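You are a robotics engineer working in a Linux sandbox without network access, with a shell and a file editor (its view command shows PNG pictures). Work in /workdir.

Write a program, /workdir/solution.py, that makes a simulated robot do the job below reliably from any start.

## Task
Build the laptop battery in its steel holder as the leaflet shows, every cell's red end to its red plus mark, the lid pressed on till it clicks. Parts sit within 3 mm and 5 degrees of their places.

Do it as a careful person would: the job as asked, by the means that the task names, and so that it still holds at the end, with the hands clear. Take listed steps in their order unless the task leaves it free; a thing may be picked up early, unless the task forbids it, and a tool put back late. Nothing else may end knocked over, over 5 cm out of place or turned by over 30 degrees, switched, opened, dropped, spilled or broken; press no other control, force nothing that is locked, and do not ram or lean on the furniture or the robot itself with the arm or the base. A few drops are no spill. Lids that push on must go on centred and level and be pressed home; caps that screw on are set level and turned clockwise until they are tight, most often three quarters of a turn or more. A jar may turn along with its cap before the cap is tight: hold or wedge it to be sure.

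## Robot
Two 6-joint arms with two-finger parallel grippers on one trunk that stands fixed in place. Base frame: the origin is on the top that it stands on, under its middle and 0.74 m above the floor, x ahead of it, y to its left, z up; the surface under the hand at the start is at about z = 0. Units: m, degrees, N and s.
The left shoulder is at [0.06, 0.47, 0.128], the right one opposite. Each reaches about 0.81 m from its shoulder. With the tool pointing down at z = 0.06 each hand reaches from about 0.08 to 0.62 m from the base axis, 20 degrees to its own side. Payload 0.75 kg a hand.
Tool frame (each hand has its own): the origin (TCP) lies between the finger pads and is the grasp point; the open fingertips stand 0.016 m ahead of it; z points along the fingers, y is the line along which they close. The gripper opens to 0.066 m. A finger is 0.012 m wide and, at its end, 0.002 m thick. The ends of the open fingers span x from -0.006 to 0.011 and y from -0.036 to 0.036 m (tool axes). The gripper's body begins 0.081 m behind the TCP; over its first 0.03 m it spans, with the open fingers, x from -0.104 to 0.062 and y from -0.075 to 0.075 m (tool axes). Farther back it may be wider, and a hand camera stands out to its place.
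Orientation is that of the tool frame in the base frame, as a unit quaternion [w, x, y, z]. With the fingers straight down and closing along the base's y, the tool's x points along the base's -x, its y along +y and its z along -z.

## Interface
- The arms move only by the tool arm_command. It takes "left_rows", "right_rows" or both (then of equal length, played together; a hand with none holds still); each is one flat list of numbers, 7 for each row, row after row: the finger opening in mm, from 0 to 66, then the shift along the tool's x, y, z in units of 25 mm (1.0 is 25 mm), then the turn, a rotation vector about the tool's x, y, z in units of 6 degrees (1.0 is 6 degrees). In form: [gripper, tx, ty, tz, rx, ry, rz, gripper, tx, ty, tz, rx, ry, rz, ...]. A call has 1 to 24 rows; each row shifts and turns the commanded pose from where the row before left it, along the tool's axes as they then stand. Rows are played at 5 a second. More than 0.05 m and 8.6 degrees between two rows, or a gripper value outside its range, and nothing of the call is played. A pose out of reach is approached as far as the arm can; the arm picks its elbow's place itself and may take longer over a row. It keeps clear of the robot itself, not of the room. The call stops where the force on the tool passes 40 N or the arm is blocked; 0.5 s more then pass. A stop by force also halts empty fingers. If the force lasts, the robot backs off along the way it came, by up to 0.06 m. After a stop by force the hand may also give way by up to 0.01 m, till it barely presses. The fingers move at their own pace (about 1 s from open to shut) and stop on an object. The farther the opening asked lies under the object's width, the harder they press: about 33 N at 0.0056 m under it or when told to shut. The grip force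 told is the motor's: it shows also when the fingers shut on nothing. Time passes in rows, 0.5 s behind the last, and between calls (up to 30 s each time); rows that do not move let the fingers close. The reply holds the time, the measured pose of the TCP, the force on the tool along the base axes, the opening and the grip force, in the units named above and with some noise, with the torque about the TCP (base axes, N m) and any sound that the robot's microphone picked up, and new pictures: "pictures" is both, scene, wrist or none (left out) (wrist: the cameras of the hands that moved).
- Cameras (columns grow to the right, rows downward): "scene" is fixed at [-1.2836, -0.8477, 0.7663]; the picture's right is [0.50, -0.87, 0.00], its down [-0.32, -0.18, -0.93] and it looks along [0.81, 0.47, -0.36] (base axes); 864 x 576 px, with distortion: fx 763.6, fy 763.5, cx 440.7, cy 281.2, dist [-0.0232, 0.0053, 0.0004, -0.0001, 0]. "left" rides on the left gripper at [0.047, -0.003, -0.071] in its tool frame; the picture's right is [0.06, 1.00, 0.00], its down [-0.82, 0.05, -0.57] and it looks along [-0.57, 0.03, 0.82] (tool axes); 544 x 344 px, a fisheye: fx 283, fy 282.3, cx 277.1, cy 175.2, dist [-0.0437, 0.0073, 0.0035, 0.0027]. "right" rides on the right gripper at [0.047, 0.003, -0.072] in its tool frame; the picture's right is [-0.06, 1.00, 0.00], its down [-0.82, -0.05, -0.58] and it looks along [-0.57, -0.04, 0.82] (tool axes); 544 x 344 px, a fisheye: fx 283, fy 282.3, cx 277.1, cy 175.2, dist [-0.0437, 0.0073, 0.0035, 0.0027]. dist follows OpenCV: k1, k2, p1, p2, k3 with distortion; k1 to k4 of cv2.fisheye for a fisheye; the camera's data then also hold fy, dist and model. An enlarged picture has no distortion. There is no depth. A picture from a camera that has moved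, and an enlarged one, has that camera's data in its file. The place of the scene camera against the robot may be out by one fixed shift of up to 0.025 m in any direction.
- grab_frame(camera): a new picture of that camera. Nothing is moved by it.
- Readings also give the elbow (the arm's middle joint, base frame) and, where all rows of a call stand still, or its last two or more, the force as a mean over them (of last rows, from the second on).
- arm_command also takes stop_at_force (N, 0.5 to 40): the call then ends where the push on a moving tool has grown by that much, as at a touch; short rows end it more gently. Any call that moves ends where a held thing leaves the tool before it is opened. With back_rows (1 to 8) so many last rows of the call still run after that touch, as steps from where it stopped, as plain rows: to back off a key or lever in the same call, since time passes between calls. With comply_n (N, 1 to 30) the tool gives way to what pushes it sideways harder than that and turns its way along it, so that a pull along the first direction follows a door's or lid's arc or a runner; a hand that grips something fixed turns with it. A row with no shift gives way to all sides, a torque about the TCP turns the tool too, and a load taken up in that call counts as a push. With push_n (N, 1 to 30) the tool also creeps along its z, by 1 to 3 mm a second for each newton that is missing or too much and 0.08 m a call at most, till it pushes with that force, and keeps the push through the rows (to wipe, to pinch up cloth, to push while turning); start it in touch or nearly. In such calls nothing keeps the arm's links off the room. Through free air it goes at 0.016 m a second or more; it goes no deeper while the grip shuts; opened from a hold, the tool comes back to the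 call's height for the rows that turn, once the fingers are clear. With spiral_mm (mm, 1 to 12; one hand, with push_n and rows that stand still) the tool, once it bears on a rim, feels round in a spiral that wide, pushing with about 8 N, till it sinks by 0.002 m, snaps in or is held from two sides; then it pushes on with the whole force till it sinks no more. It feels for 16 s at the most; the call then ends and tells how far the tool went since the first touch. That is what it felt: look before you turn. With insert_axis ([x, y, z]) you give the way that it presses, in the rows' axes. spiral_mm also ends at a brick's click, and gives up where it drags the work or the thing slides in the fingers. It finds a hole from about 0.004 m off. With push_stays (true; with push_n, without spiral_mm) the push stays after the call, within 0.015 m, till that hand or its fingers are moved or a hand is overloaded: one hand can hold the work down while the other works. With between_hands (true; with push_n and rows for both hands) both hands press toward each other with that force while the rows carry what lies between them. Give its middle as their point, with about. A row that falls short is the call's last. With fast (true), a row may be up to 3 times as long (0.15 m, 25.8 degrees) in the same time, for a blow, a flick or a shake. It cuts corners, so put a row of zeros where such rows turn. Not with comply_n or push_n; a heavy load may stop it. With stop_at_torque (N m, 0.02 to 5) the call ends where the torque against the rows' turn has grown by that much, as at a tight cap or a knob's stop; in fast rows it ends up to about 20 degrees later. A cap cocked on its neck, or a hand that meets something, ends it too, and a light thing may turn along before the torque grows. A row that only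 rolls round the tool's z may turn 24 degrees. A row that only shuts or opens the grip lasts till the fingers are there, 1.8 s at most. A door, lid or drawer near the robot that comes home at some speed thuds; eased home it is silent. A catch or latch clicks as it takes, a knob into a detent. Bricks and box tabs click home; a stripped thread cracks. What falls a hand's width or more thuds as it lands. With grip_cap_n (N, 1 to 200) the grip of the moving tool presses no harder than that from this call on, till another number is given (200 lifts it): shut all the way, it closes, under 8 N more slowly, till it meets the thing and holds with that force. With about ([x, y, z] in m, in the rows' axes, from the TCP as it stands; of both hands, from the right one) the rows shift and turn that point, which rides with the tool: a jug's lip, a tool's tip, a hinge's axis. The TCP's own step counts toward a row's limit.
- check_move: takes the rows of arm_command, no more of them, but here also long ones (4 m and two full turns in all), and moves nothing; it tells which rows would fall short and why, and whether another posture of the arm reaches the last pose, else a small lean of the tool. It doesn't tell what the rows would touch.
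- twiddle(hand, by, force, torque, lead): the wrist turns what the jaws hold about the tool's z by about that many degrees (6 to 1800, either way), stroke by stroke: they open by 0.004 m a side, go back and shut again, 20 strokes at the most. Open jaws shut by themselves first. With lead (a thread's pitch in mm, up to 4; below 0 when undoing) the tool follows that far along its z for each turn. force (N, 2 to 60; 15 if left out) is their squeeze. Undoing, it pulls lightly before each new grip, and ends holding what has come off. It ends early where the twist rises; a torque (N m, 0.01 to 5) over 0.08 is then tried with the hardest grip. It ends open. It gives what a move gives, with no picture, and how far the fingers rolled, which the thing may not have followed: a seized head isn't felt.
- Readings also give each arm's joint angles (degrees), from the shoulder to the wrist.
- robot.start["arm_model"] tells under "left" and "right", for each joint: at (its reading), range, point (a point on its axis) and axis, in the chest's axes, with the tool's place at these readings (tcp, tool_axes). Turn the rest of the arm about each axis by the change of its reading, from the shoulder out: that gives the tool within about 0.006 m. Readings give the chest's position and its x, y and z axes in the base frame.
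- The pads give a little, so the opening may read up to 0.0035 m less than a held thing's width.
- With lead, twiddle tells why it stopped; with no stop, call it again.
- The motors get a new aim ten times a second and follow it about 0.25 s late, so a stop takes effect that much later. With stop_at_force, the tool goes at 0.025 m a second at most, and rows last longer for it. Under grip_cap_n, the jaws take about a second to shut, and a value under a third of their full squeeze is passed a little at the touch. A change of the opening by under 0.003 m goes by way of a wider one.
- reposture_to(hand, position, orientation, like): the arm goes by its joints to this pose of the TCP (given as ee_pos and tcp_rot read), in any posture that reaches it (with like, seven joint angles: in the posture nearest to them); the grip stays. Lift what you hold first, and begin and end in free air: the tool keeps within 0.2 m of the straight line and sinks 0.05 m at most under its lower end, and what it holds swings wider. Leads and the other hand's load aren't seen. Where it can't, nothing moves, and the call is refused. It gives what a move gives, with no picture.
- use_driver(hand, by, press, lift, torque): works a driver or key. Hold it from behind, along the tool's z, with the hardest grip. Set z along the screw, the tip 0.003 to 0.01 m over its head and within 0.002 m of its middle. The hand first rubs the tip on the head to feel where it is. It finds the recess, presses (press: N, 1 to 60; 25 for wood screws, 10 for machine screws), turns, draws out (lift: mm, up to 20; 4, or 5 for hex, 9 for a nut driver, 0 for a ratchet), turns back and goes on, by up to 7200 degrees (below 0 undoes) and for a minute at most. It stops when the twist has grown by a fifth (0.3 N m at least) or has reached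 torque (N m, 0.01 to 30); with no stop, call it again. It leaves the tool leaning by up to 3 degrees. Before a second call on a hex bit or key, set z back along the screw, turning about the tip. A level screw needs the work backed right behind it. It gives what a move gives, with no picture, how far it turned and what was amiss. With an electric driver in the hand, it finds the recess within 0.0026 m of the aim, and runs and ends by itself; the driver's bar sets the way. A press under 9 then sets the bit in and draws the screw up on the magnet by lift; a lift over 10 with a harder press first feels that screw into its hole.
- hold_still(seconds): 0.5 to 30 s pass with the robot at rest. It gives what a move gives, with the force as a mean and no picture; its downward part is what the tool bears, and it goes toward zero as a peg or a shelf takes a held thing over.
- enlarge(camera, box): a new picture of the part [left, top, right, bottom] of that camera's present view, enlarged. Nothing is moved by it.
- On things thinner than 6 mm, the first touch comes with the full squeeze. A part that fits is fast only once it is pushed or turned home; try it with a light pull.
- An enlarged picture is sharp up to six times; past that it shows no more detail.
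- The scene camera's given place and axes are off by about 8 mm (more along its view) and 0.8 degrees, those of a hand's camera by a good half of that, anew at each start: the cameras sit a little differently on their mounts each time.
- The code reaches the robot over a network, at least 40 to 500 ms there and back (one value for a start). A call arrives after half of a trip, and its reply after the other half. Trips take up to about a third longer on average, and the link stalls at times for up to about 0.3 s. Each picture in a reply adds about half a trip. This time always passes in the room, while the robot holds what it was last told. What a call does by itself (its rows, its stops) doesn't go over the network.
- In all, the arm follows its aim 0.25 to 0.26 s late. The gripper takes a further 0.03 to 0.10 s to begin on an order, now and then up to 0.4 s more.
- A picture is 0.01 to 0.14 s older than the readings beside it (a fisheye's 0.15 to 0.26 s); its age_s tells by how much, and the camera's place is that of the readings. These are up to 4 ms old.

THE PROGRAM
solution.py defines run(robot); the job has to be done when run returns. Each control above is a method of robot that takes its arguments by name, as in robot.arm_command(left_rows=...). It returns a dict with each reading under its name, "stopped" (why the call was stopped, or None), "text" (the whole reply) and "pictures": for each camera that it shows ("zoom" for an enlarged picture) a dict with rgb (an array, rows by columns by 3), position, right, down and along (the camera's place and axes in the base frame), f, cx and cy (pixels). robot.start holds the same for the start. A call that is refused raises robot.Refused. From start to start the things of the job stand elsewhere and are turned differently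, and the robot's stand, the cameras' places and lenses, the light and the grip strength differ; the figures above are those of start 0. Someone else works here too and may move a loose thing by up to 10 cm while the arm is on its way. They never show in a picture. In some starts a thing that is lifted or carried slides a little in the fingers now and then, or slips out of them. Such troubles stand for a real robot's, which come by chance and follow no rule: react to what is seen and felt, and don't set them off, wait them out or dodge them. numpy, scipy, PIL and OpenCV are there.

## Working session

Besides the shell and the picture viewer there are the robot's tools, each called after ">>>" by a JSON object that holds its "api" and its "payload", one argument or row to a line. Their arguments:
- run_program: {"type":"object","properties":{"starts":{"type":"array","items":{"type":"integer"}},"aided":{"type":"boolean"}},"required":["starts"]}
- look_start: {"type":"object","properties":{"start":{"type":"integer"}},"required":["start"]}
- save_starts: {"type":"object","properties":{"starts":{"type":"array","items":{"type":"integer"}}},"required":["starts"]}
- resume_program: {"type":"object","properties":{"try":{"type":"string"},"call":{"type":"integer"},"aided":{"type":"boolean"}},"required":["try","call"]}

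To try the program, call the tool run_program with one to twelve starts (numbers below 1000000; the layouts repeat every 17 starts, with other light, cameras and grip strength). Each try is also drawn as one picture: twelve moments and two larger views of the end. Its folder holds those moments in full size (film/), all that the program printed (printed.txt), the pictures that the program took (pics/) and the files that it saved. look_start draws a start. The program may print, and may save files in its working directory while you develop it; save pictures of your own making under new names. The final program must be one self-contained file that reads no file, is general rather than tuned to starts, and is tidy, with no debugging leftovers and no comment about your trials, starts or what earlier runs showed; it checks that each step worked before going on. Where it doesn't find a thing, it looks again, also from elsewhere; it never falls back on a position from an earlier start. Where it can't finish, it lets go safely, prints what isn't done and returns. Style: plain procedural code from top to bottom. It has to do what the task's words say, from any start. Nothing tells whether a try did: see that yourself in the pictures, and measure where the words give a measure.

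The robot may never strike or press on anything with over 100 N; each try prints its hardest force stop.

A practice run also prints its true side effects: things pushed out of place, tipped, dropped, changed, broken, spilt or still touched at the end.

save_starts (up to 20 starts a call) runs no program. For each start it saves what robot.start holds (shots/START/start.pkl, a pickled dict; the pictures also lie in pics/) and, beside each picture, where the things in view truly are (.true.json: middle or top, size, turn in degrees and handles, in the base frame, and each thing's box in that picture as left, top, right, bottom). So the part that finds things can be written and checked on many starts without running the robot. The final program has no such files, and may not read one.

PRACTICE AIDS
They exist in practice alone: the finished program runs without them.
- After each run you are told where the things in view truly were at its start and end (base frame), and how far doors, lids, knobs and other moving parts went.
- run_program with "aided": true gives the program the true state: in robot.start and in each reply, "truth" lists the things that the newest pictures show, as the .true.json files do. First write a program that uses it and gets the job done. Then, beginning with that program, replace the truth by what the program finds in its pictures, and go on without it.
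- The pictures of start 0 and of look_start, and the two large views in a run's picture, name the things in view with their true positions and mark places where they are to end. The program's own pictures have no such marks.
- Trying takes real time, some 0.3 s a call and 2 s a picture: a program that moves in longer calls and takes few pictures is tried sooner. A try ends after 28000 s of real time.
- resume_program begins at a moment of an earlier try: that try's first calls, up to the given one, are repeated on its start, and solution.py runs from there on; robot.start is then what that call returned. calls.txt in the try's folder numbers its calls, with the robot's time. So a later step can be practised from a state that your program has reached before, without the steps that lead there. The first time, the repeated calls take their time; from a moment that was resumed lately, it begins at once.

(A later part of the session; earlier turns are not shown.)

```bash
cd /workdir && sed -n 1240,1650p solution.py
```

```text
    return unlike[0] < unlike[2]


def find_fallen(arms, name):
    """The pose of the fallen part for the first arm of the list, which is the one that found it; None if neither does."""
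    spec = SOUGHT[name]
    for arm in list(arms):
        make_room(arms, arm)
        view_holder(arm, 0)
        views, things = take_stock(arm), arm["things"]
        alike = [other for other in things if kind(other) in spec["alike"]]
        for view in views:
            view["others"] += [(inv(view["camera"]) @ things[other], SHAPES[kind(other)]) for other in alike]
        found = match(views, SHAPES[name], spec["height"], (spec["tint"],), (102, 130 * arm["sign"]), (153, 250), 6)
        spots = [spot for score, spot in found if score > spec["least"] and norm(spot[:2, 3]) > 85 and from_shoulder(arm, spot) > 150
                 and is_at_hand(arm, spot) and all(norm(gap_to(things, other, spot[:3, 3])) >= spec["margin"] for other in alike)]
        for spot in spots[:3]:
            score, spot, close = examine(arm, name, spot)
            if score > 0.6 and (name != "plate_edge" or 9 < spot[2, 3] < 22):
                return spot @ pose(yaw=180 * (name == "fallen_plate" and is_reversed(close, spot)))
        arm["in_vain"] += 1
    return None


def grab(arm, name, spot, misses):
    """Lifts the fallen part with the grip that the other things hinder least, or a worse one after misses, if it can."""
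    grips, others = [], arm["things"]
    for x, yaw, opening in FALLEN[name]["grips"]:
        hand = handy(arm, put_at(level(spot), moved(spot, (x, 0, 0))) @ pose(yaw=yaw))
        under = ground(others, moved(hand, corners((-5, 0, 5), np.outer((-1, 1), opening / 2 + np.array([-3, 0, 3])).ravel(), (0,))))
        grips.append((max(under.max() - hand[2, 3], 0) // 1.5, hand, opening))
    _, hand, arm["opening"] = sorted(grips, key=lambda grip: grip[0])[misses % len(grips)]
    travel(arm, pose(z=30) @ hand)
    glide(arm, hand, force=2.5, beyond=4.5)
    ease(arm, -1.5)
    grasp = inv(hand_pose(arm)) @ spot
    if not shut_on(arm, name, put_at(grasp, grasp[:3, 3] * (1, 0, 1))):
        arm["width"] = 1000 * reading(arm, "opening") + 0.9
        alone = ground(others, moved(hand_pose(arm), corners((-7, 0, 7), range(-9, 10), (0,)))).max() < hand_pose(arm)[2, 3] + 3
        if arm["width"] < 1.2 or not (alone or arm["width"] > 12 or abs(spot[2, 1]) > 0.5 and arm["width"] < 4.5):
            let_go(arm)
            return
    rise(arm, 20)


def lean_in(arm, goal):
    """Leans the hand in over the holder, and gives the holder's pose as the arm sees it from there."""
    travel(arm, upright_at_hub(arm, goal))
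    go(arm, goal)
    seen = {name: arm["things"][name] for name in ("holder", "shell")}
    measure(look(arm), seen, list(seen), (6, 6, 6, 1, 1, 1), (12, 12, 12, 0, 0, 0))
    return seen["holder"]


def hand_over(arms, name):
    """Holds the fallen part out, for the other hand to take by its top edge; the board's top edge is told by its width."""
    giver, taker = arms
    for _ in range(2):
        make_room(arms, taker)
        view_holder(taker, 0)
        make_room(arms, giver)
        offer = pose(np.clip(taker["things"]["holder"][0, 3], 150, 190), 0, 180, -90 * giver["sign"], -49)
        holder = lean_in(giver, offer @ pose(yaw=-90 * np.sign(giver["grasp"][1, 1])))
        held = inv(holder) @ hand_pose(giver) @ giver["grasp"]
        part, given_at = held @ FALLEN[giver["held"]]["own"], inv(giver["grasp"])[0, 3]
        part = part @ pose(yaw=180 * (kind(name) == "plate" and part[0, 0] < 0))
        aside = -np.sign(given_at) * max(21 - abs(given_at), 0) * held[:3, 0]
        grip = pose(*aside @ part[:3, :3]) @ usual_grip(taker, name)
        arms.reverse()
        taker["opening"] = 22
        # Square to each other, the two hands would touch.
        aim = min((part @ grip @ pose(roll=roll) for roll in (-8, 8)), key=lambda hand: hand[2, 2])
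        goal = lean_in(taker, taker["things"]["holder"] @ aim @ pose(z=35)) @ aim
        height = glide(taker, goal, goal[:3, 2], force=3)
        ease(taker)
        try:
            set_opening(taker, 0)
        except RuntimeError:  # the part has left the giver's fingers by itself
            giver["held"] = None
        if not giver["held"] or 1000 * reading(taker, "opening") > GRIPS[kind(name)]["width"] - 2.4:
            set_opening(giver, 26)
            giver["held"], taker["things"][name] = None, goal @ inv(grip)
            shut_on(taker, name, inv(grip) @ pose(z=-height))
            park(giver)
            if holds(taker):
                return
            taker.update(held="fallen_" + kind(name), grasp=taker["grasp"] @ inv(FALLEN["fallen_" + kind(name)]["own"]))
            put_back(taker)
            break
        set_opening(taker, 22)
        giver["grasp"] = giver["grasp"] @ pose(yaw=180 * (name == "board"))
        park(taker)
    raise RuntimeError(f"{name} was not passed on")


def is_racked(arms, name):
    """Whether a close look shows that the part has stayed in its rack; a plate's top is bluer than the rack beside it."""
    try:
        arm = arm_for(arms, name)
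        view = locate(arm, name, usual_grip(arm, name), 0)
    except RuntimeError:
        return False
    if name == "board":
        return measure(view, dict(arm["things"]), [name], (1, 1, 0.5, 1, 1, 1)) > 0.55
    picture, frame = view["pictures"][-1], inv(view["camera"]) @ arm["things"][name]
    points = corners((0,), range(-10, 11), (16.5,)) + corners((-11, 11), range(-10, 11), (0,))
    red, _, blue = np.median(sample(picture["rgb"], project(picture, moved(frame, points)).reshape(3, -1, 2)), 1).T + 1
    return blue[0] / red[0] > 1.11 * min(blue[1:] / red[1:])


def retrieve(arms, name):
    """Finds a plate or the board that has slipped out of the fingers; one that does not stand is brought upright into a hand."""
    if not any(arm["held"] or name in arm["misses"] for arm in arms) and is_racked(arms, name):
        return
    fallen, misses = "fallen_" + kind(name), 0
    for _ in range(7):
        for arm in [arm for arm in arms if arm["held"]]:
            make_room(arms, arm)
            put_back(arm)
        spot = find_fallen(arms, fallen)
        arm = arms[0]
        for other in arms:
            other["things"] = {key: place for key, place in other["things"].items() if key not in (name, fallen)}
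        if spot is None:
            with suppress(RuntimeError):  # it may have fallen into its seat
                inspect(arm, name)
                return
            edge = None if name == "board" else find_fallen(arms, "plate_edge")
            if edge is None:  # its rack is the last place to try
                return
            arm, spot = arms[0], level(edge, 12) @ pose(roll=90)
        if name == "board" and spot[2, 1] > 0.75:
            arm["things"][name] = put_at(level(spot @ FALLEN[fallen]["own"]), moved(spot, (0, 5, 2.4))) @ pose(0, -2.4, -13)
            return
        grab(arm, fallen, spot, misses)
        misses = 0 if arm["held"] else misses + 1
        if arm["held"] and arm["width"] == GRIPS[fallen]["width"] and abs(spot[2, 2]) > 0.95 and abs(arm["grasp"][0, 3]) > 10:
            hand_over(arms, name)
            return
    raise RuntimeError(f"{name} has fallen and could not be taken up")


# ---------------------------------------------------------------- setting parts upright and closing the lid

PLATES = ("plate 1", "plate 2")
LEAN = 0.8  # how far the top of an upright plate may seem to be from over its slot


def lean_of(arm, view, name):
    """How far the bright top of a plate is from over its slot, along the holder's x; zero if the view does not show it well."""
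    picture, frame = view["pictures"][0], inv(view["camera"]) @ seat_of(arm, name)
    xs, width = np.arange(-8, 8, 0.1), 38
    points = moved(frame, corners(xs, range(-16, 17), (16.45,)))
    pixels = project(picture, points)
    free = (in_picture(picture, pixels) & (cast(view["others"], unit(points))[1] == "")).reshape(len(xs), -1).all(0)
    if free.sum() < 6 or abs(inv(frame)[0, 3]) > 105:
        return 0.0
    whiteness = np.median(sample(picture["rgb"], pixels.reshape(len(xs), -1, 2)).min(2)[:, free], 1)
    rise = gaussian_filter1d(whiteness, 2, order=1)
    lean = xs[np.argmax(rise[:-width] - rise[width:]) + width // 2]
    return lean


def straighten(arms, name):
    """Pushes a leaning plate upright with the edge of one finger, between the rows of cells; tells whether it had to."""
    for count in range(5):
        arm = arms[0]
        turn = facing(arm, arm["things"]["holder"])
        lean = lean_of(arm, view_holder(arm, SEATS[name][0, 3] + 20 * turn[0, 0], 220, SEATS[name][:3, 3]), name)
        if abs(lean) < LEAN:
            return count > 0
        side, seat = np.sign(lean), seat_of(arm, name)
        start = seat @ pose(17 * side, 34.5, 13.5) @ turn
        if from_shoulder(arm, start) > 570 and not arms[1]["held"]:
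            make_room(arms, arms[1])
            continue
        go(arm, pose(z=22) @ start)
        glide(arm, start, force=3)
        ease(arm)
        for _ in range(30):
            gap = side * moved(inv(seat), hand_pose(arm)[:3, 3])[0] - 7.5
            if gap < 3.5:
                view = look(arm)
                if gap < -1.5 or see_holder(arm, view) and side * lean_of(arm, view, name) < 0.5:
                    break
            inch(arm, start, -side * seat[:3, 0], 1.5 if gap > 4.5 else 0.6)
        go(arm, seat @ pose(24 * side, 34.5, 17) @ turn, stride=4)
        rise(arm, 20)
    raise RuntimeError(f"{name} does not stay upright")


def board_lean(arm):
    """How many degrees the board leans to the rear, from where its connector is against the shell's wall."""
    view = view_holder(arm, 0, 100, (0, 22, 28))
    things = dict(arm["things"], board=seat_of(arm, "board") @ pose(y=0.8))
    if measure(view, things, ["board"], (2, 1, 0.01, 0.01, 0.01, 0.3), (3, 0, 0, 0, 0, 0)) < SHOWN:
        raise RuntimeError("the board is not in its slot")
    return ((inv(things["shell"]) @ things["board"])[1, 3] - 19.59) / 0.155


def right_board(arms):
    """Tips a leaning board toward the cells with one finger, which levers its foot to the back of the slot, and eases it back."""
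    arm = arms[0]
    for count in range(8):
        lean = board_lean(arm)
        if lean < 0.6 + count / 4:
            return
        shell = arm["things"]["shell"]
        glide(arm, shell @ pose(0, -2.5, 16) @ facing(arm, shell), force=3)
        ease(arm, 3)
        slide(arm, -shell[:3, 1], 9 + moved(inv(arm["things"]["holder"]), hand_pose(arm)[:3, 3])[1])
        go(arm, pose(*16 * shell[:3, 1] + (0, 0, 2)) @ hand_pose(arm), stride=0.35)
        rise(arm, 20)
    raise RuntimeError("the board does not stay upright")


def set_upright(arms):
    """Sets the board and the plates upright, till one round finds nothing to do."""
    for _ in range(4):
        right_board(arms)
        if not any([straighten(arms, name) for name in PLATES]):
            return
    raise RuntimeError("the plates do not stay upright")


def press_lid(arms):
    """Presses on the lid with the shut fingers till it snaps; the push leans so that the soft arm does not drag it."""
    arm = arms[0]
    for x in (0, 45, -45):
        arm["opening"] = 0
        spot = seat_of(arm, "lid") @ pose(x, 0, 15) @ facing(arm, arm["things"]["holder"])
        travel(arm, pose(z=25) @ spot)
        glide(arm, spot, force=2.5, beyond=4)
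        way = unit((0, 0, -1) - 0.5 * outward(arm, spot[:3, 3]))
        for force in (10, 19, 24, 30):
            press(arm, way, force)
            if any(other["clicked"] for other in arms):
                break
        for force in (8, 1):
            press(arm, way, force)
        slide(arm, -way, 3)
        rise(arm, 20)
        if any(other["clicked"] for other in arms):
            if not inspect(arm, "lid"):
                raise RuntimeError("the lid does not sit level")
            return
    raise RuntimeError("the lid has not clicked")


# ---------------------------------------------------------------- the job

def tow(arm, holder, end, way):
    """Grips the outer blue bar at one end of the empty holder, and draws it a little along the way."""
    goal = holder @ pose(97 * end, 30.6, 12.5) @ facing(arm, holder)
    arm["opening"] = 20
    travel(arm, pose(z=30) @ goal)
    glide(arm, goal, force=3, beyond=3)
    ease(arm)
    set_opening(arm, 0, grip_cap_n=200)
    haul(arm, holder[:3, :3] @ unit(np.array(way)), 24)
    set_opening(arm, 20)
    rise(arm, 25)


def shift_holder(arms):
    """Shifts the holder if it stands too near the mast, or too far aside for an arm; tells whether it had to."""
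    first, built = arms[0]["things"]["holder"], arms[0]["built"]
    turn, leeway = pose(yaw=180 * (first[0, 1] < 0)), 14 * bool(built)
    for count in range(8):
        holder = arms[0]["things"]["holder"] @ turn
        mast = inv(holder)[:3, 3]
        far = [arm["sign"] for arm in arms for name in SEATS if name in arm["things"] and name not in built
               and from_shoulder(arm, seat_of(arms[0], name)) > 574 + leeway]
        if np.hypot(max(abs(mast[0]) - PITCH, 0), mast[1]) < 114 - leeway:
            end = 1 if bearing((inv(first @ turn) @ holder)[:, 0]) < mast[0] / 5 else -1
            pull, push = (0, 1, 0), pose(105 * end, -58, 0, 90)
        elif far:
            end = far[0] if built else -far[0]
            pull, push = (97 * end, 30.6, 0), pose(135 * end, 0, 0, 90 + 90 * end)
        else:
            return count > 0
        if arms[0]["held"]:
            put_back(arms[0])
        make_room(arms, min(arms, key=lambda arm: arm["sign"] * end))
        view_holder(arms[0], 60 * end)
        holder = arms[0]["things"]["holder"] @ turn
        if built:
            drag(arms[0], (holder @ push)[:3, 3], (holder @ push)[:3, 0], 18)
        else:
            tow(arms[0], holder, end, pull)
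        view_holder(arms[0], 60 * end)
    raise RuntimeError("the holder stands out of reach")


def set_in(arms):
    """Sets the held part into its seat and lets it go; if a cell stays out, the other hand sees to the plates."""
    arm, other = arms
    for failures in range(6):
        if failures == 3 and kind(arm["held"]) == "cell":
            make_room(arms, other)
            for plate in PLATES:
                straighten(arms, plate)
            make_room(arms, arm)
            bring(arm)
        if lower(arm, failures):
            let_go(arm)
            return
        ease(arm)
        rise(arm, 30)
    raise RuntimeError(f"{arm['held']} does not go in")


def build_in(arms, name):
    """Fetches the part and sets it into its seat; gives the view that shows it there."""
    if name in RACKED and any(name in arm["homes"] for arm in arms) and not any(arm["held"] == name for arm in arms):
        retrieve(arms, name)
    for _ in range(4):
        shift_holder(arms)
        arm = arm_for(arms, name)
        if not arm["held"]:
            grip = choose_grip(arm, name)
            if not grip:
                if from_shoulder(arm, arm["things"][name]) < 200:
                    draw_nearer(arm, name)
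                else:  # the other arm may reach it
                    del arm["things"][name]
                    make_room(arms, arms[1])
                take_stock(arms[0])
                continue
            on_holder = is_near(arm["things"][name], seat_of(arm, name), 60)
            if name in WIDE and not on_holder:
                view_holder(arm, -67 * facing(arm, arm["things"]["holder"])[0, 0])
            pick(arm, name, *grip)
            if name == "lid" and on_holder:
                put_back(arm)
                set_upright(arms)
                continue
        bring(arm)
        if shift_holder(arms):
            continue
        set_in(arms)
        view = settle(arm, name)
        if view:
            arm["built"].append(name)
            return view
    raise RuntimeError(f"{name} could not be brought into its seat")


def back_off(arm):
    """After a trouble: opens fingers that have lost their part, lifts the hand and forgets the loose things."""
    if arm["held"] and not holds(arm):
        set_opening(arm, np.clip(1000 * reading(arm, "opening") + 5, GRIPS[kind(arm["held"])]["free"], 66))
        arm["held"] = None
    if hand_pose(arm)[2, 3] < 50:
        rise(arm, 25)
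    if not arm["held"]:
        arm["things"] = {name: place for name, place in arm["things"].items() if name in arm["built"] + ["holder"]}


def attempt(step, arms, *details):
    """Does a step of the job, and starts it again after a trouble."""
    for left in reversed(range(6)):
        try:
            return step(arms, *details)
        except Exception as trouble:
            print("Trouble:", trouble)
            back_off(arms[0])
            if not left:
                raise


def get_ready(arms, arm):
    make_room(arms, arm)
    calibrate(arm)
    take_stock(arm)


def clear_away(arm):
    """Puts back what the hand still holds, and takes the hand out of the way."""
    if arm["held"]:
        put_back(arm)
    arm["opening"] = 66
    park(arm)


def run(robot):
    built = []
    arms = [new_arm(robot, side, built) for side in ("left", "right")]
    try:
        for arm in arms:
            go(arm, pose(220, 330 * arm["sign"], 210), pose(220, 330 * arm["sign"], 200, -90 * arm["sign"]))
        for arm in list(arms):
            attempt(get_ready, arms, arm)
        for name in SEATS:
            if name == "lid":
                attempt(set_upright, arms)
            view = attempt(build_in, arms, name)
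            for plate in [plate for plate in PLATES if plate in built and name != "lid" and abs(lean_of(arms[0], view, plate)) > LEAN]:
                attempt(straighten, arms, plate)
        attempt(press_lid, arms)
        print("The battery is built and its lid has clicked.")
    except Exception as trouble:
        print(f"Stopped, as {trouble}. Not done:", ", ".join([name for name in SEATS if name not in built] + ["pressing the lid on"]))
    for arm in arms:
        try:
            clear_away(arm)
        except Exception as trouble:
            print(f"The {arm['side']} hand is not clear: {trouble}")
```

```bash
cd /workdir && grep -n "left the tool" runs/063_start155/calls.txt | head; sed -n '600,713p' runs/063_start155/calls.txt | cut -c1-150; ls runs/063_start155/pics | tail -60 | tr '\n' ' '; cat src/mo.py; cat src/z_dev.py
```

```text
600 884.4 s arm_command
601 885.5 s arm_command
602 886.6 s arm_command
603 887.8 s arm_command
604 888.9 s arm_command
605 890.0 s arm_command
606 891.2 s arm_command
607 892.3 s arm_command
608 893.5 s arm_command
609 895.2 s arm_command
610 897.4 s arm_command
611 903.1 s arm_command
612 904.8 s arm_command
613 907.9 s arm_command
614 909.4 s arm_command
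615 910.6 s arm_command
616 912.4 s arm_command
617 913.6 s arm_command
618 915.8 s arm_command
619 917.0 s arm_command
620 919.6 s arm_command
621 920.8 s arm_command
622 922.6 s arm_command
623 923.7 s arm_command
624 927.6 s check_move
625 933.5 s arm_command
626 937.5 s arm_command
627 938.6 s arm_command
628 940.3 s arm_command
629 941.5 s arm_command
630 941.8 s enlarge
631 944.6 s arm_command
632 950.4 s arm_command
633 953.1 s arm_command
634 954.6 s arm_command
635 955.8 s arm_command
636 957.6 s arm_command
637 958.7 s arm_command
638 961.0 s arm_command
639 962.2 s arm_command
640 964.9 s arm_command
641 966.1 s arm_command
642 967.9 s arm_command
643 969.0 s arm_command
644 972.1 s check_move
645 978.1 s arm_command
646 982.1 s arm_command
647 983.2 s arm_command
648 984.8 s arm_command
649 985.9 s arm_command
650 986.3 s enlarge
651 989.0 s arm_command
652 994.6 s arm_command
653 997.3 s arm_command
654 998.9 s arm_command
655 1000.0 s arm_command
656 1001.8 s arm_command
657 1003.0 s arm_command
658 1005.2 s arm_command
659 1006.4 s arm_command
660 1009.1 s arm_command
661 1010.2 s arm_command
662 1012.0 s arm_command
663 1013.1 s arm_command
664 1016.7 s check_move
665 1022.7 s arm_command
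666 1026.6 s arm_command
667 1027.8 s arm_command
668 1029.3 s arm_command
669 1030.4 s arm_command
670 1030.8 s enlarge
671 1033.5 s arm_command
672 1039.1 s arm_command
673 1041.8 s arm_command
674 1043.3 s arm_command
675 1044.5 s arm_command
676 1046.4 s arm_command
677 1047.5 s arm_command
678 1049.8 s arm_command
679 1050.9 s arm_command
680 1053.5 s arm_command
681 1054.7 s arm_command
682 1056.5 s arm_command
683 1057.6 s arm_command
684 1062.3 s check_move
685 1068.1 s arm_command
686 1072.1 s arm_command
687 1073.2 s arm_command
688 1074.9 s arm_command
689 1076.0 s arm_command
690 1076.4 s enlarge
691 1079.1 s arm_command
692 1084.7 s arm_command
693 1087.4 s arm_command
694 1089.0 s arm_command
695 1090.1 s arm_command
696 1092.0 s arm_command
697 1093.1 s arm_command
698 1095.3 s arm_command
699 1096.5 s arm_command
700 1099.2 s arm_command
701 1100.3 s arm_command
702 1102.2 s arm_command
703 1103.3 s arm_command
704 1107.5 s check_move
705 1113.6 s arm_command
706 1117.5 s arm_command
707 1118.6 s arm_command
708 1120.2 s arm_command
709 1121.4 s arm_command
710 1121.7 s enlarge
711 1124.5 s arm_command
712 1130.2 s arm_command
713 1133.4 s arm_command
694_left.json 694_left.png 696_left.json 696_left.png 698_left.json 698_left.png 702_left.json 702_left.png 704_left.json 704_left.png 705_zoom.json 705_zoom.png 710_left.json 710_left.png 712_left.json 712_left.png 714_left.json 714_left.png 717_left.json 717_left.png 719_left.json 719_left.png 723_left.json 723_left.png 725_left.json 725_left.png 726_zoom.json 726_zoom.png 731_left.json 731_left.png 733_left.json 733_left.png 735_left.json 735_left.png 737_left.json 737_left.png 739_left.json 739_left.png 744_left.json 744_left.png 746_left.json 746_left.png 747_zoom.json 747_zoom.png 752_left.json 752_left.png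 754_left.json 754_left.png 756_left.json 756_left.png 758_left.json 758_left.png 760_left.json 760_left.png 764_left.json 764_left.png 767_left.json 767_left.png 768_zoom.json 768_zoom.png import sys,cv2,glob,numpy as np
# usage: mo.py RUN:START cols width n...
a,b=sys.argv[1].split(':'); cols=int(sys.argv[2]); w=int(sys.argv[3]); ims=[]
for n in sys.argv[4:]:
    for f in glob.glob(f'/workdir/runs/{int(a):03d}_start{b}/pics/{int(n):03d}_*.png'):
        im=(255*(cv2.imread(f)/255)**.7).astype(np.uint8); im=cv2.resize(im,(w,im.shape[0]*w//im.shape[1]),interpolation=cv2.INTER_AREA); cv2.putText(im,n,(5,18),0,0.6,(0,255,255),2); ims.append(im)
rows=[]
for k in range(0,len(ims),cols):
    g=ims[k:k+cols]; W=np.zeros((max(i.shape[0] for i in g),w*cols,3),np.uint8)
    for j,i in enumerate(g): W[:i.shape[0],j*w:j*w+w]=i
    rows.append(W)
cv2.imwrite('/workdir/pics/m1.png',np.vstack(rows))


# ---- development only ----
import pickle as _pickle, re as _re, time as _time, traceback as _tb
np.set_printoptions(precision=2,suppress=True,linewidth=200)
_D={'n':0}
def _say(*a):
    if 'txt' in _D: print(_D['n'],*a,file=_D['txt'],flush=True)
def _strip(x):
    if isinstance(x,dict): return {k:_strip(v) for k,v in x.items() if k not in('rgb','robot')}
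    if isinstance(x,(list,tuple)): return type(x)(_strip(v) for v in x)
    return x
def _put(x): _pickle.dump(_strip(x),_D['log']); _D['log'].flush()
class _Rec:
    def __init__(s,robot):
        s._r=robot; s.start=robot.start; s.Refused=robot.Refused; _put(('start',{},robot.start))
    def __getattr__(s,n):
        f=getattr(s._r,n)
        def call(**k):
            _D['n']+=1
            if _D['n']>_D.get('max',1900): raise ValueError('too long')
            try: r=f(**k)
            except s.Refused as e:
                _say('REFUSED',n,e); raise
            for c,p in r.get('pictures',{}).items(): p['file']='%03d_%s.png'%(_D['n'],c)
            x=[l for l in r['text'].split('\n') if not _re.match('left_|right_|chest|time_s|right joints allow|left joints allow|stops so far',l)]
            if x and n not in('enlarge','grab_frame','check_move'): _say('TEXT',r['stopped'],' | '.join(x)[:400])
            if 'truth' in r: _D['truth']=r['truth']
            _put((n,k,r)); return r
        return call
def _wrap(name,after,before=None):
    f=globals()[name]
    def g(*a,**k):
        b=before(*a,**k) if before else None; t=_time.process_time(); out=f(*a,**k); after(out,b,_time.process_time()-t,*a,**k); return out
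    globals()[name]=g
def _m(out,b,t,view,things,names,doubt,*spans,riders=(),least=0):
    _put(('measure',dict(n=_D['n'],view=view,things=b,names=list(names),doubt=doubt,spans=spans,riders=list(riders),after=dict(things)),out))
    _say('measure',names[0],len(names),'%.2f'%out,to_twist(inv(b[names[0]])@things[names[0]]).round(1),'%.1fs'%t)
def _note():
    if 'job' in _D: _put(('note',_D['job'],None))
def _state(about):
    T=_D.get('truth',[]); sh=[x for x in T if 'holder' in x['name']]; w=str(about).split()[0] if about else ''
    if not sh: return ''
    S=pose(*1000*np.array(sh[0]['centre']),sh[0]['yaw']); out=[]
    for x in T:
        p=moved(inv(S),1000*np.array(x['centre']))
        if w in x['name'] and about in SEATS and norm(p[:2]-SEATS[about][:2,3])<14: out.append('(%.0f,%.0f,z%.0f,t%d)'%(*(p[:2]-SEATS[about][:2,3]),1000*x['centre'][2],x['tilt']))
    return ' '.join(out)
def _near(name,p): return [((1000*np.array(x['centre'])).round().tolist(),x['yaw'],x['tilt']) for x in _D.get('truth',[]) if name[-5:] in x['name'] and norm(1000*np.array(x['centre'])-p[:3,3])<40]
def _all(tag): _say(tag,' '.join(n[:2]+_state(n) for n in SEATS))
_print=print
def print(*a,**k):
    if 'file' in k: _print(*a,**k)
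    else: _say('PRINT',*[round(x,2) if isinstance(x,float) else x for x in a],'|',_state(a[0] if a and isinstance(a[0],str) else '')); _D.get('loud') and _print(*a)
_run=run
def run(robot):
    _D['log']=open('log.pkl','wb'); _D['txt']=open('dev.txt','w')
    _wrap('measure',_m,lambda view,things,*a,**k:dict(things))
    _wrap('match',lambda out,b,t,views,shape,h,tints,*a:(_put(('match',dict(views=views,args=(h,tints)+a),out)),_say('match',tints,[(round(float(s),2),int(p[0,3]),int(p[1,3]),int(bearing(p[:,0]))) for s,p in out],'%.1fs'%t)))
    _wrap('calibrate',lambda out,b,t,arm:(_say('calibrate',arm['errors'],to_twist(arm['eye']@inv(b)),to_twist(arm['things']['holder']),'%.1fs'%t),_put(('arm',arm,None))),lambda arm:arm['eye'])
    _wrap('slide',lambda out,b,t,arm,way,*a:_say('slide',_D['n']-b[0],'steps',(hand_pose(arm)-b[1])[:3,3].round(1),reading(arm,'contact_force')),lambda arm,*a:(_D['n'],hand_pose(arm)))
    _wrap('new_arm',lambda out,*a:(_D.setdefault('job',[]).append(out),_put(('arm',out,None))))
    _wrap('drag',lambda *a:None,lambda arm,*a:_say('PRINT drag',*a))
    _wrap('press_lid',lambda *a:None,lambda *a:_all('before press'))
    _wrap('set_upright',lambda *a:_all('upright'))
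    _wrap('glide',lambda out,b,t,arm,goal,*a,**k:(_put(('glide',dict(arm=arm,goal=goal,n0=b,n=_D['n']),out)),_say('glide',_D['n']-b,'steps h=%.1f'%out,to_twist(inv(goal)@hand_pose(arm)).round(1),reading(arm,'contact_force'))),lambda *a,**k:_D['n'])
    _wrap('set_opening',lambda out,b,t,arm,*a,**k:_say('opening',a,1000*reading(arm,'opening'),reading(arm,'grip_force')))
    _wrap('pick',lambda *a,**k:None,lambda arm,name,g,roll:_say('== pick',name,arm['side'],'roll',roll,'d=%d'%from_shoulder(arm,arm['things'][name]),'t=',arm['reply']['time_s']))
    _wrap('examine',lambda out,b,t,arm,name,spot:(_put(('note',dict(examine=name,spot=spot,out=out,truth=_D.get('truth'),arm=arm,n=_D['n']),None)),_say('TRUE',_near(name,out[1]),'%.0fs'%t)))
    _wrap('hand_over',lambda *a:None,lambda *a:_say('PRINT hand_over'))
    _wrap('put_back',lambda *a:None,lambda *a:_say('PRINT put_back'))
    _wrap('lean_in',lambda out,b,t,arm,goal:_say('PRINT lean_in',arm['side'],reading(arm,'joint angles')[4:],to_twist(inv(arm['things']['holder'])@out).round(1),(arm['things']['holder']@inv(out)@hand_pose(arm)-hand_pose(arm))[:3,3].round(1)))
    _wrap('shut_on',lambda *a:None,lambda arm,*a:hand_pose(arm)[2,3]>100 and [look(x,200,hand_pose(x)[:3,3]) for x in _D['job']])
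    for _n in ('choose_grip','pick','bring','park','lower','inspect','straighten','right_board','back_off','take_stock','press_lid','retrieve','hand_over','grab','put_back'): _wrap(_n,lambda *a,**k:_note(),lambda *a,**k:_note())
    try: _run(_Rec(robot))
    except Exception: _say(_tb.format_exc()); _print('CRASH')
    _all('END')
```

```bash
cd /workdir && sed -n '45,110p' runs/063_start160/calls.txt | cut -c1-130; ls runs/063_start160/pics | grep png | tr '\n' ' '; cat src/rep.py; cat src/build.sh; cat src/ed.py; ls src
```

```text
45 96.9 s arm_command
46 98.7 s arm_command
47 99.8 s arm_command
48 102.0 s arm_command
49 103.1 s arm_command
50 105.6 s arm_command
51 106.7 s arm_command
52 108.5 s arm_command
53 109.5 s arm_command
54 117.6 s arm_command
55 118.7 s arm_command
56 123.9 s arm_command
57 125.0 s arm_command
58 127.3 s arm_command
59 128.4 s arm_command
60 131.1 s arm_command
61 133.9 s arm_command
62 135.4 s arm_command
63 136.5 s arm_command
64 138.3 s arm_command
65 139.4 s arm_command
66 141.6 s arm_command
67 142.6 s arm_command
68 145.2 s arm_command
69 146.3 s arm_command
70 148.1 s arm_command
71 149.2 s arm_command
72 157.0 s arm_command
73 158.1 s arm_command
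74 163.2 s arm_command
75 164.3 s arm_command
76 166.0 s arm_command
77 167.1 s arm_command
78 168.3 s arm_command
79 172.4 s arm_command
80 173.8 s arm_command
81 174.9 s arm_command
82 176.7 s arm_command
83 177.8 s arm_command
84 180.0 s arm_command
85 181.1 s arm_command
86 183.6 s arm_command
87 184.7 s arm_command
88 186.5 s arm_command
89 187.6 s arm_command
90 195.9 s arm_command
91 197.0 s arm_command
92 202.2 s arm_command
93 203.2 s arm_command
94 205.2 s arm_command
95 206.3 s arm_command
96 207.4 s arm_command
97 211.5 s arm_command
98 213.0 s arm_command
99 214.1 s arm_command
100 215.8 s arm_command
101 216.9 s arm_command
102 219.1 s arm_command
103 220.2 s arm_command
104 222.7 s arm_command
105 223.8 s arm_command
106 225.6 s arm_command
107 226.7 s arm_command
108 235.1 s arm_command
109 236.2 s arm_command
110 241.2 s arm_command
000_left.png 000_right.png 000_scene.png 008_left.png 010_left.png 011_zoom.png 012_left.png 015_left.png 017_left.png 020_left.png 025_left.png 028_left.png 030_left.png 033_left.png 035_left.png 041_right.png 043_right.png 044_zoom.png 045_right.png 048_right.png 051_right.png 053_right.png 058_right.png 060_right.png 063_right.png 066_right.png 068_right.png 071_right.png 074_right.png 076_right.png 081_right.png 084_right.png 086_right.png 088_right.png 091_right.png 094_right.png 096_right.png 099_right.png 103_right.png 106_right.png 108_right.png 110_right.png 113_right.png 116_right.png 118_right.png 120_right.png 125_right.png 127_right.png 130_right.png 132_right.png 134_right.png 137_right.png 139_right.png 141_right.png 146_right.png 148_right.png 150_right.png 152_right.png 155_right.png 157_right.png 160_right.png 162_right.png 166_right.png 168_right.png 171_right.png 173_right.png 175_right.png 177_right.png 180_right.png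 182_right.png # offline replay of a clean run's pictures: arm=start('57:145','left'); at(n) sets next picture
from v import *
import json
R={}
def pic(f):
    p=json.load(open(f[:-3]+'json')); p['rgb']=cv2.imread(f)[...,::-1].copy(); return p
class Rob:
    def enlarge(s,**k): return {'pictures':{'zoom':pic(nxt('zoom'))}}
def nxt(cam):
    n,f=min((n,f) for n,f in R['files'] if n>R['n'] and cam in os.path.basename(f)); R['n']=n; return f
def at(n): R['n']=n-1
def _play(arm,rows,**k):
    if k.get('pictures'):
        s=arm['side']; p=pic(nxt(s)); cam=pose(*1000*np.array(p['position'])); cam[:3,:3]=Rotation.from_matrix(np.c_[p['right'],p['down'],p['along']]).as_matrix()
        t=cam@inv(arm['eye0'])@inv(HAND)
        arm['reply']={'pictures':{s:p},s+'_ee_pos':t[:3,3]/1000,s+'_tcp_rot':np.roll(Rotation.from_matrix(t[:3,:3]).as_quat(),1),s+'_opening':arm.get('width',0)/1000}
main.play=_play; main.go=main.travel=lambda *a,**k:None
def start(run,side,built=None):
    R['files']=[(int(os.path.basename(f).split('_')[0]),f) for f in glob.glob(rundir(run)+'/pics/*.png')]; R['n']=0
    r=Rob(); r.start=pickle.load(open('/workdir/shots/%s/start.pkl'%run.split(':')[1],'rb'))
    arm=new_arm(r,side,built if built is not None else []); arm['eye0']=arm['eye']; calibrate(arm)
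    print('cal',arm['errors'],to_twist(arm['eye']@inv(arm['eye0'])),to_twist(arm['things']['holder'])); return arm
_m=main.measure
def _mm(view,things,names,*a,**k):
    b=things[names[0]]; s=_m(view,things,names,*a,**k); R['last']=(view,dict(things),names)
    if R.get('loud'): print(R['n'],'measure',names[0],len(names),'%.2f'%s,to_twist(inv(b)@things[names[0]]).round(1))
    return s
main.measure=_mm
#!/bin/sh
cd /workdir/src && cat a_geometry.py b_vision.py c_motion.py d_find.py e_task.py f_fallen.py g_job.py > main.py
if [ $# -eq 0 ]; then grep -v "  # dev$" main.py > ../solution.py; else cat main.py "$@" > ../solution.py; fi
python3 -m py_compile ../solution.py
import re
def sub(f,a,b):
    s=open(f).read(); assert s.count(a)==1,(f,a,s.count(a)); open(f,'w').write(s.replace(a,b))
def fn(f,name,b):
    s=open(f).read(); m=re.search(r'^def %s\(.*?(?=^def |^# ---|^[A-Z]+ = |\Z)'%name,s,re.S|re.M); open(f,'w').write(s[:m.start()]+(b.strip('\n')+'\n\n\n' if b else '')+s[m.end():])
_state.py
a_geometry.py
al.py
al2.py
au.py
au2.py
au3.py
b_vision.py
ba.py
ba2.py
bp.py
bt.py
bt2.py
build.sh
c_motion.py
cc.py
cc2.py
clean_A.py
clean_B.py
clean_C.py
cm.py
cs.py
d_find.py
dg.py
dims.py
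dr.py
e1.py
e10.py
e11.py
e12.py
e13.py
e14.py
e15.py
e16.py
e17.py
e18.py
e19.py
e2.py
e20.py
e21.py
e22.py
e23.py
e24.py
e25.py
e3.py
e4.py
e5.py
e6.py
e7.py
e8.py
e9.py
e_task.py
ed.py
ev.sh
ex.py
f_fallen.py
ff.py
fh.py
fin.py
fm.py
fm2.py
fs.py
g_job.py
gl.py
hl.py
hp.py
hs.py
ht.py
jt.py
lay.py
ld.py
lf.py
lr.py
lt.py
lt2.py
lt3.py
lt4.py
main.py
mk.py
mo.py
ms.py
mv.py
nd.py
nv.py
pl.py
pt.py
pv.py
pv2.py
q.py
r1.py
r2.py
r3.py
raw.py
rc.py
rep.py
rk.py
rp.py
rs.sh
sd.py
seed.py
sl.py
sm.py
st.py
t1.py
t10.py
t11.py
t12.py
t13.py
t2.py
t3.py
t4.py
t5.py
t6.py
t7.py
t8.py
t9.py
t9b.py
tl.py
tr.py
tt.py
un.py
v.py
z_dev.py
```

```bash
cd /workdir/src && python mo.py 63:155 3 544 758 760 764 767 768 && cp ../pics/m1.png ../pics/m2.png && python mo.py 63:160 3 544 074 076 091 096 099 && cat e25.py; echo ------; cat seed.py; echo -----; cat rs.sh; echo ----; cat mk.py; echo; cat r3.py; cat v.py | head -60
```

```text
_D['max']=520
def _run(robot):
    r=robot.arm_command(left_rows=[66,0,0,0,0,0,0],right_rows=[66,0,0,0,0,0,0],pictures='wrist'); robot.start=r
    built=[]; arms=[new_arm(robot,side,built) for side in ('right','left')]
    for arm in arms: park(arm)
    built.append('shell')
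    for arm in list(arms)[::-1]: attempt(get_ready,arms,arm)
    arms[0]['homes']['plate 1']=arms[0]['things']['plate 1']
    attempt(build_in,arms,'plate 1')
------
SEED=48; DROPS=['mast','far','shell','lid','skew plate 1','skew plate 2']
-----
for d in ../runs/0$1_start${2:-*}; do echo == $d; grep "PRINT\|TRUE\|Error\|REFUSED\|END\|File\|opening (0" $d/dev.txt | grep -v "TRUE \[\]\|fallen_..... 0\.[0-3]\|shell seated" | sed 's/PRINT //; s/\.0\b//g; s/  */ /g' | cut -c1-120 | head -${3:-40}; done
----
# usage: mk.py RUN CALL exp.py  -> dev solution with the state at that call embedded as ARMS, THINGS
from v import *
import base64, subprocess
L=load(sys.argv[1]); n=int(sys.argv[2]); arms={}; things={}; c=-1; job=None
for t,k,r in L:
    if t=='arm': arms[k['side']]=k
    elif t=='glide': arms[k['arm']['side']]=k['arm']; last=k['arm']['side']
    elif t=='measure': things=k['after']
    elif t=='note': job=k; last=None
    elif t!='match':
        c+=1
        if c>n: break
def plain(x):
    if isinstance(x,np.ndarray): return 'np.array(%r)'%x.tolist()
    if isinstance(x,dict): return '{'+','.join('%r:%s'%(k,plain(v)) for k,v in x.items() if k!='reply')+'}'
    if isinstance(x,list): return '['+','.join(map(plain,x))+']'
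    if isinstance(x,np.generic): return repr(x.item())
    return repr(x)
open('_state.py','w').write('\nARMS=%s\nTHINGS=%s\nJOB=%s\nLAST=%r\n'%(plain(arms),plain(things),plain(job),last)+'''
def _arms(robot):
    for a in ARMS.values(): a.update(robot=robot,reply=robot.start); _put(('arm',a,None))
    return ARMS
def _job(robot):
    built=JOB[0]['built']; _D['job']=JOB
    for a in JOB:
        if a['side']==LAST: a.update(ARMS[LAST])
        a.update(robot=robot,reply=robot.start,built=built); _put(('arm',a,None))
    JOB.sort(key=lambda a:hand_pose(a)[2,3])
    return JOB
def _all(tag): _say(tag,' '.join(n[:2]+_state(n) for n in SEATS))
def _truth(arm,name):
    return [((1000*np.array(x['centre'])).round().tolist(),x['yaw'],x['tilt']) for x in arm['reply'].get('truth',[]) if name in x['name']]
''')
subprocess.run(['./build.sh','z_dev.py','_state.py']+sys.argv[3:])

from rep import *
for run in ('57:146','57:150'):
    built=list(SEATS)[:-1]; A={s:start(run,s,built) for s in ('left','right')}; ims=[]
    for n,f in sorted(R['files']):
        if 'zoom' in f and json.load(open(f[:-3]+'json'))['f']/cv2.imread(f).shape[1]>2.3:
            m,g=max((m,g) for m,g in R['files'] if m<n); arm=A['left' if 'left' in g else 'right']; at(m); R['loud']=0
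            try: l=board_lean(arm)
            except RuntimeError as e: l=99
            v,T,N=R['last']; sc=shown(dict(v,others=v['others']+[(inv(v['camera'])@T[o],SHAPES[kind(o)]) for o in T if o!='board']),[(np.eye(4),SHAPES['board'])],inv(v['camera'])@T['board'])
            print(run,n,arm['side'],'lean %.1f score %.2f'%(l,sc))
import os; os.environ['OMP_NUM_THREADS']=os.environ['OPENBLAS_NUM_THREADS']='1'
from main import *
import main, pickle, sys, glob
np.set_printoptions(precision=2,suppress=True,linewidth=200)
def rundir(run):
    a,b=run.split(':'); return f'/workdir/runs/{int(a):03d}_start{b}'
def load(run):
    out=[]
    with open(rundir(run)+'/log.pkl','rb') as f:
        while True:
            try: out.append(pickle.load(f))
            except (EOFError,pickle.UnpicklingError): break
    files=sorted((os.path.basename(f) for f in glob.glob(rundir(run)+'/pics/*.png')),key=lambda f:int(f.split('_')[0]))
    mine=[p['file'] for t,k,r in calls(out)[1:] for p in r.get('pictures',{}).values()]
    FILES[run]={}
    for cam in ('left','right','zoom','scene'):
        m=[f for f in mine if cam in f]; g=[f for f in files if cam in f]
        FILES[run].update(zip(m,g[len(g)-len(m):]))
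    return out
FILES={}
def calls(L): return [l for l in L if l[0] not in('measure','match','arm','glide','note')]
def fill(run,view):
    for p in view['pictures']: p['rgb']=cv2.imread(rundir(run)+'/pics/'+FILES[run][p['file']])[...,::-1].copy()
    return view
def sheet(ims,cols,out='m1.png',scale=1):
    w=max(i.shape[1] for i in ims); rows=[]
    for k in range(0,len(ims),cols):
        g=ims[k:k+cols]; W=np.zeros((max(i.shape[0] for i in g),w*cols,3),np.uint8)
        for j,i in enumerate(g): W[:i.shape[0],j*w:j*w+i.shape[1]]=i
        rows.append(W)
    W=np.vstack(rows)
    if scale!=1: W=cv2.resize(W,None,fx=scale,fy=scale,interpolation=cv2.INTER_AREA if scale<1 else cv2.INTER_CUBIC)
    cv2.imwrite('/workdir/pics/'+out,W[...,::-1])
def bright(rgb,label):
    im=np.ascontiguousarray((255*(rgb/255)**.65).astype(np.uint8)); cv2.putText(im,label,(3,14),0,.5,(255,255,0),1,cv2.LINE_AA); return im
def overlay(im,p,view,things,names):
    lens=inv(view['camera']); others=view['others']+[(lens@things[n],SHAPES[kind(n)]) for n in things if n not in names]
    b=outline(p,lens,[(things[n],SHAPES[kind(n)]) for n in names],others)
    if len(b['points'])<2: return
    find_edges(b,4); ok=(b['clear']>.2)&(norm(b['edges']-b['pixels'],axis=1)<1.6)
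    for q,o in zip(b['pixels'],ok): cv2.circle(im,tuple(np.round(q*16).astype(int)),12,(0,255,0) if o else (255,0,255),-1,cv2.LINE_AA,4)
def images(run,ns,L=None):
    L=L or load(run); ims=[]
    for n in ns:
        for f in sorted(f for f in FILES[run] if f.startswith(f'{n:03d}_')):
            im=bright(cv2.imread(rundir(run)+'/pics/'+FILES[run][f])[...,::-1],f'{run} {n}'); done=set()
            for t,k,r in L[::-1]:
                if t=='measure':
                    for p in k['view']['pictures']:
                        if p['file']==os.path.basename(f) and not set(k['names'])<=done:
                            if not done: things=k['after']
                            fill(run,k['view']); overlay(im,p,k['view'],things,[m for m in k['names'] if m not in done and m in things]); done|=set(k['names'])
            ims.append(im)
    return ims
if __name__=='__main__':
    ims=[]
    for a in sys.argv[1:]:
        if ':' in a: run=a; L=load(run)
        elif '-' in a: ims+=images(run,range(int(a.split('-')[0]),int(a.split('-')[1])+1),L)
        else: ims+=images(run,[int(a)],L)
```

View /workdir/pics/m2.png

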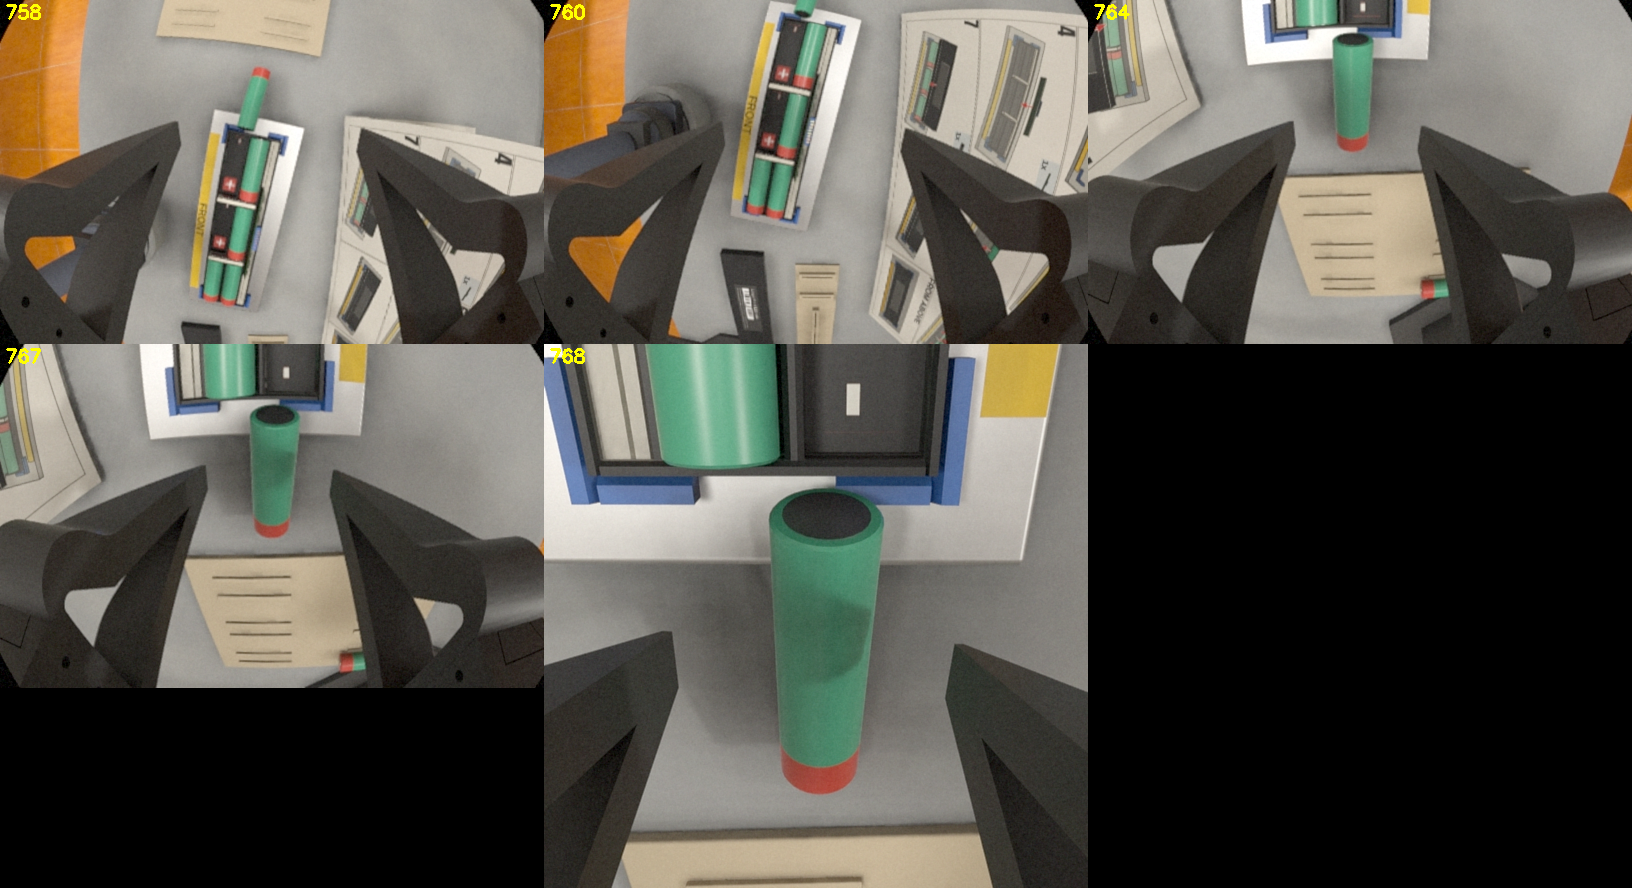

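View /workdir/pics/m1.png

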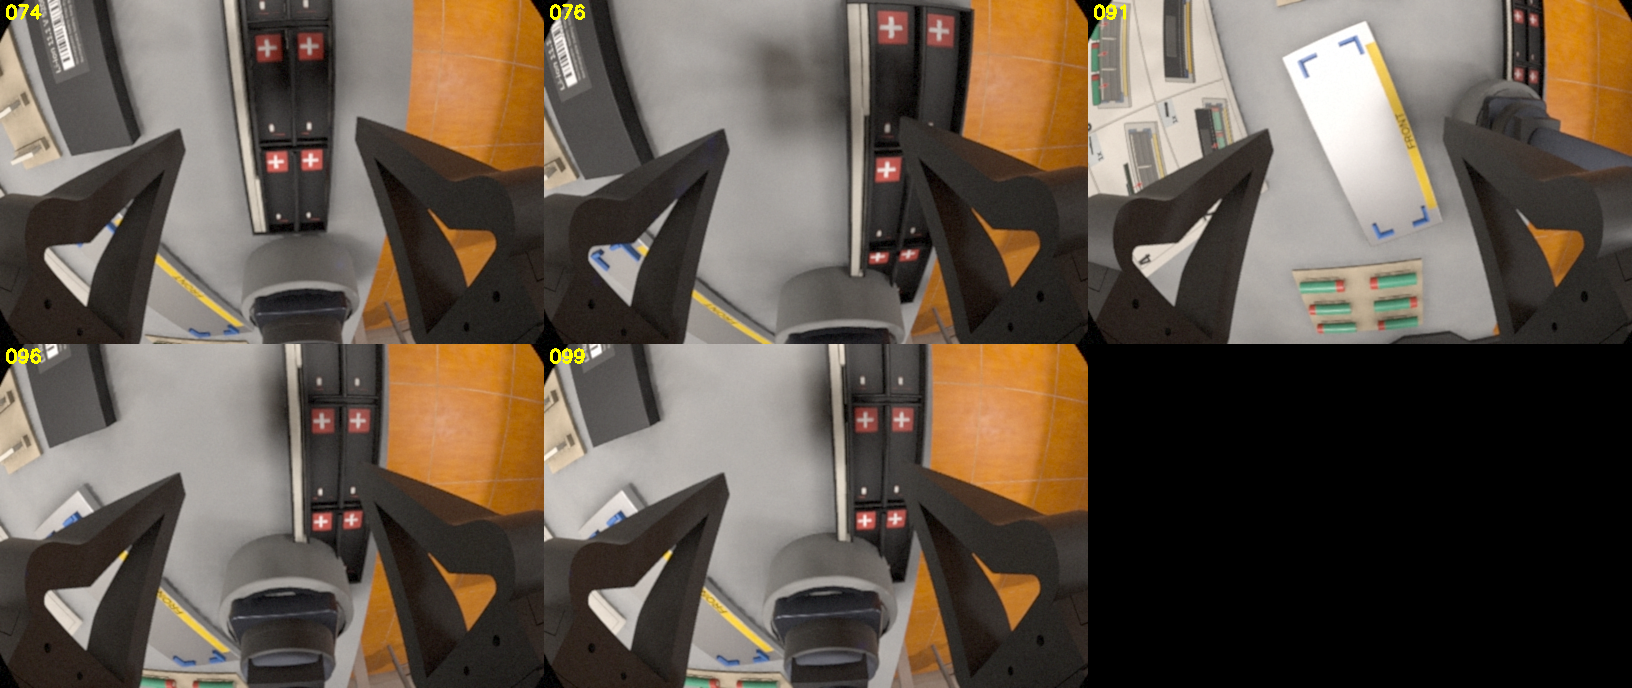

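>>> {"api": "save_starts", "payload": {
  "starts": [155,160,156]
}}

```text
shots/155: start.pkl, pics/000_scene.true.json, pics/000_right.true.json, pics/000_left.true.json
shots/160: start.pkl, pics/000_scene.true.json, pics/000_right.true.json, pics/000_left.true.json
shots/156: start.pkl, pics/000_scene.true.json, pics/000_right.true.json, pics/000_left.true.json
```

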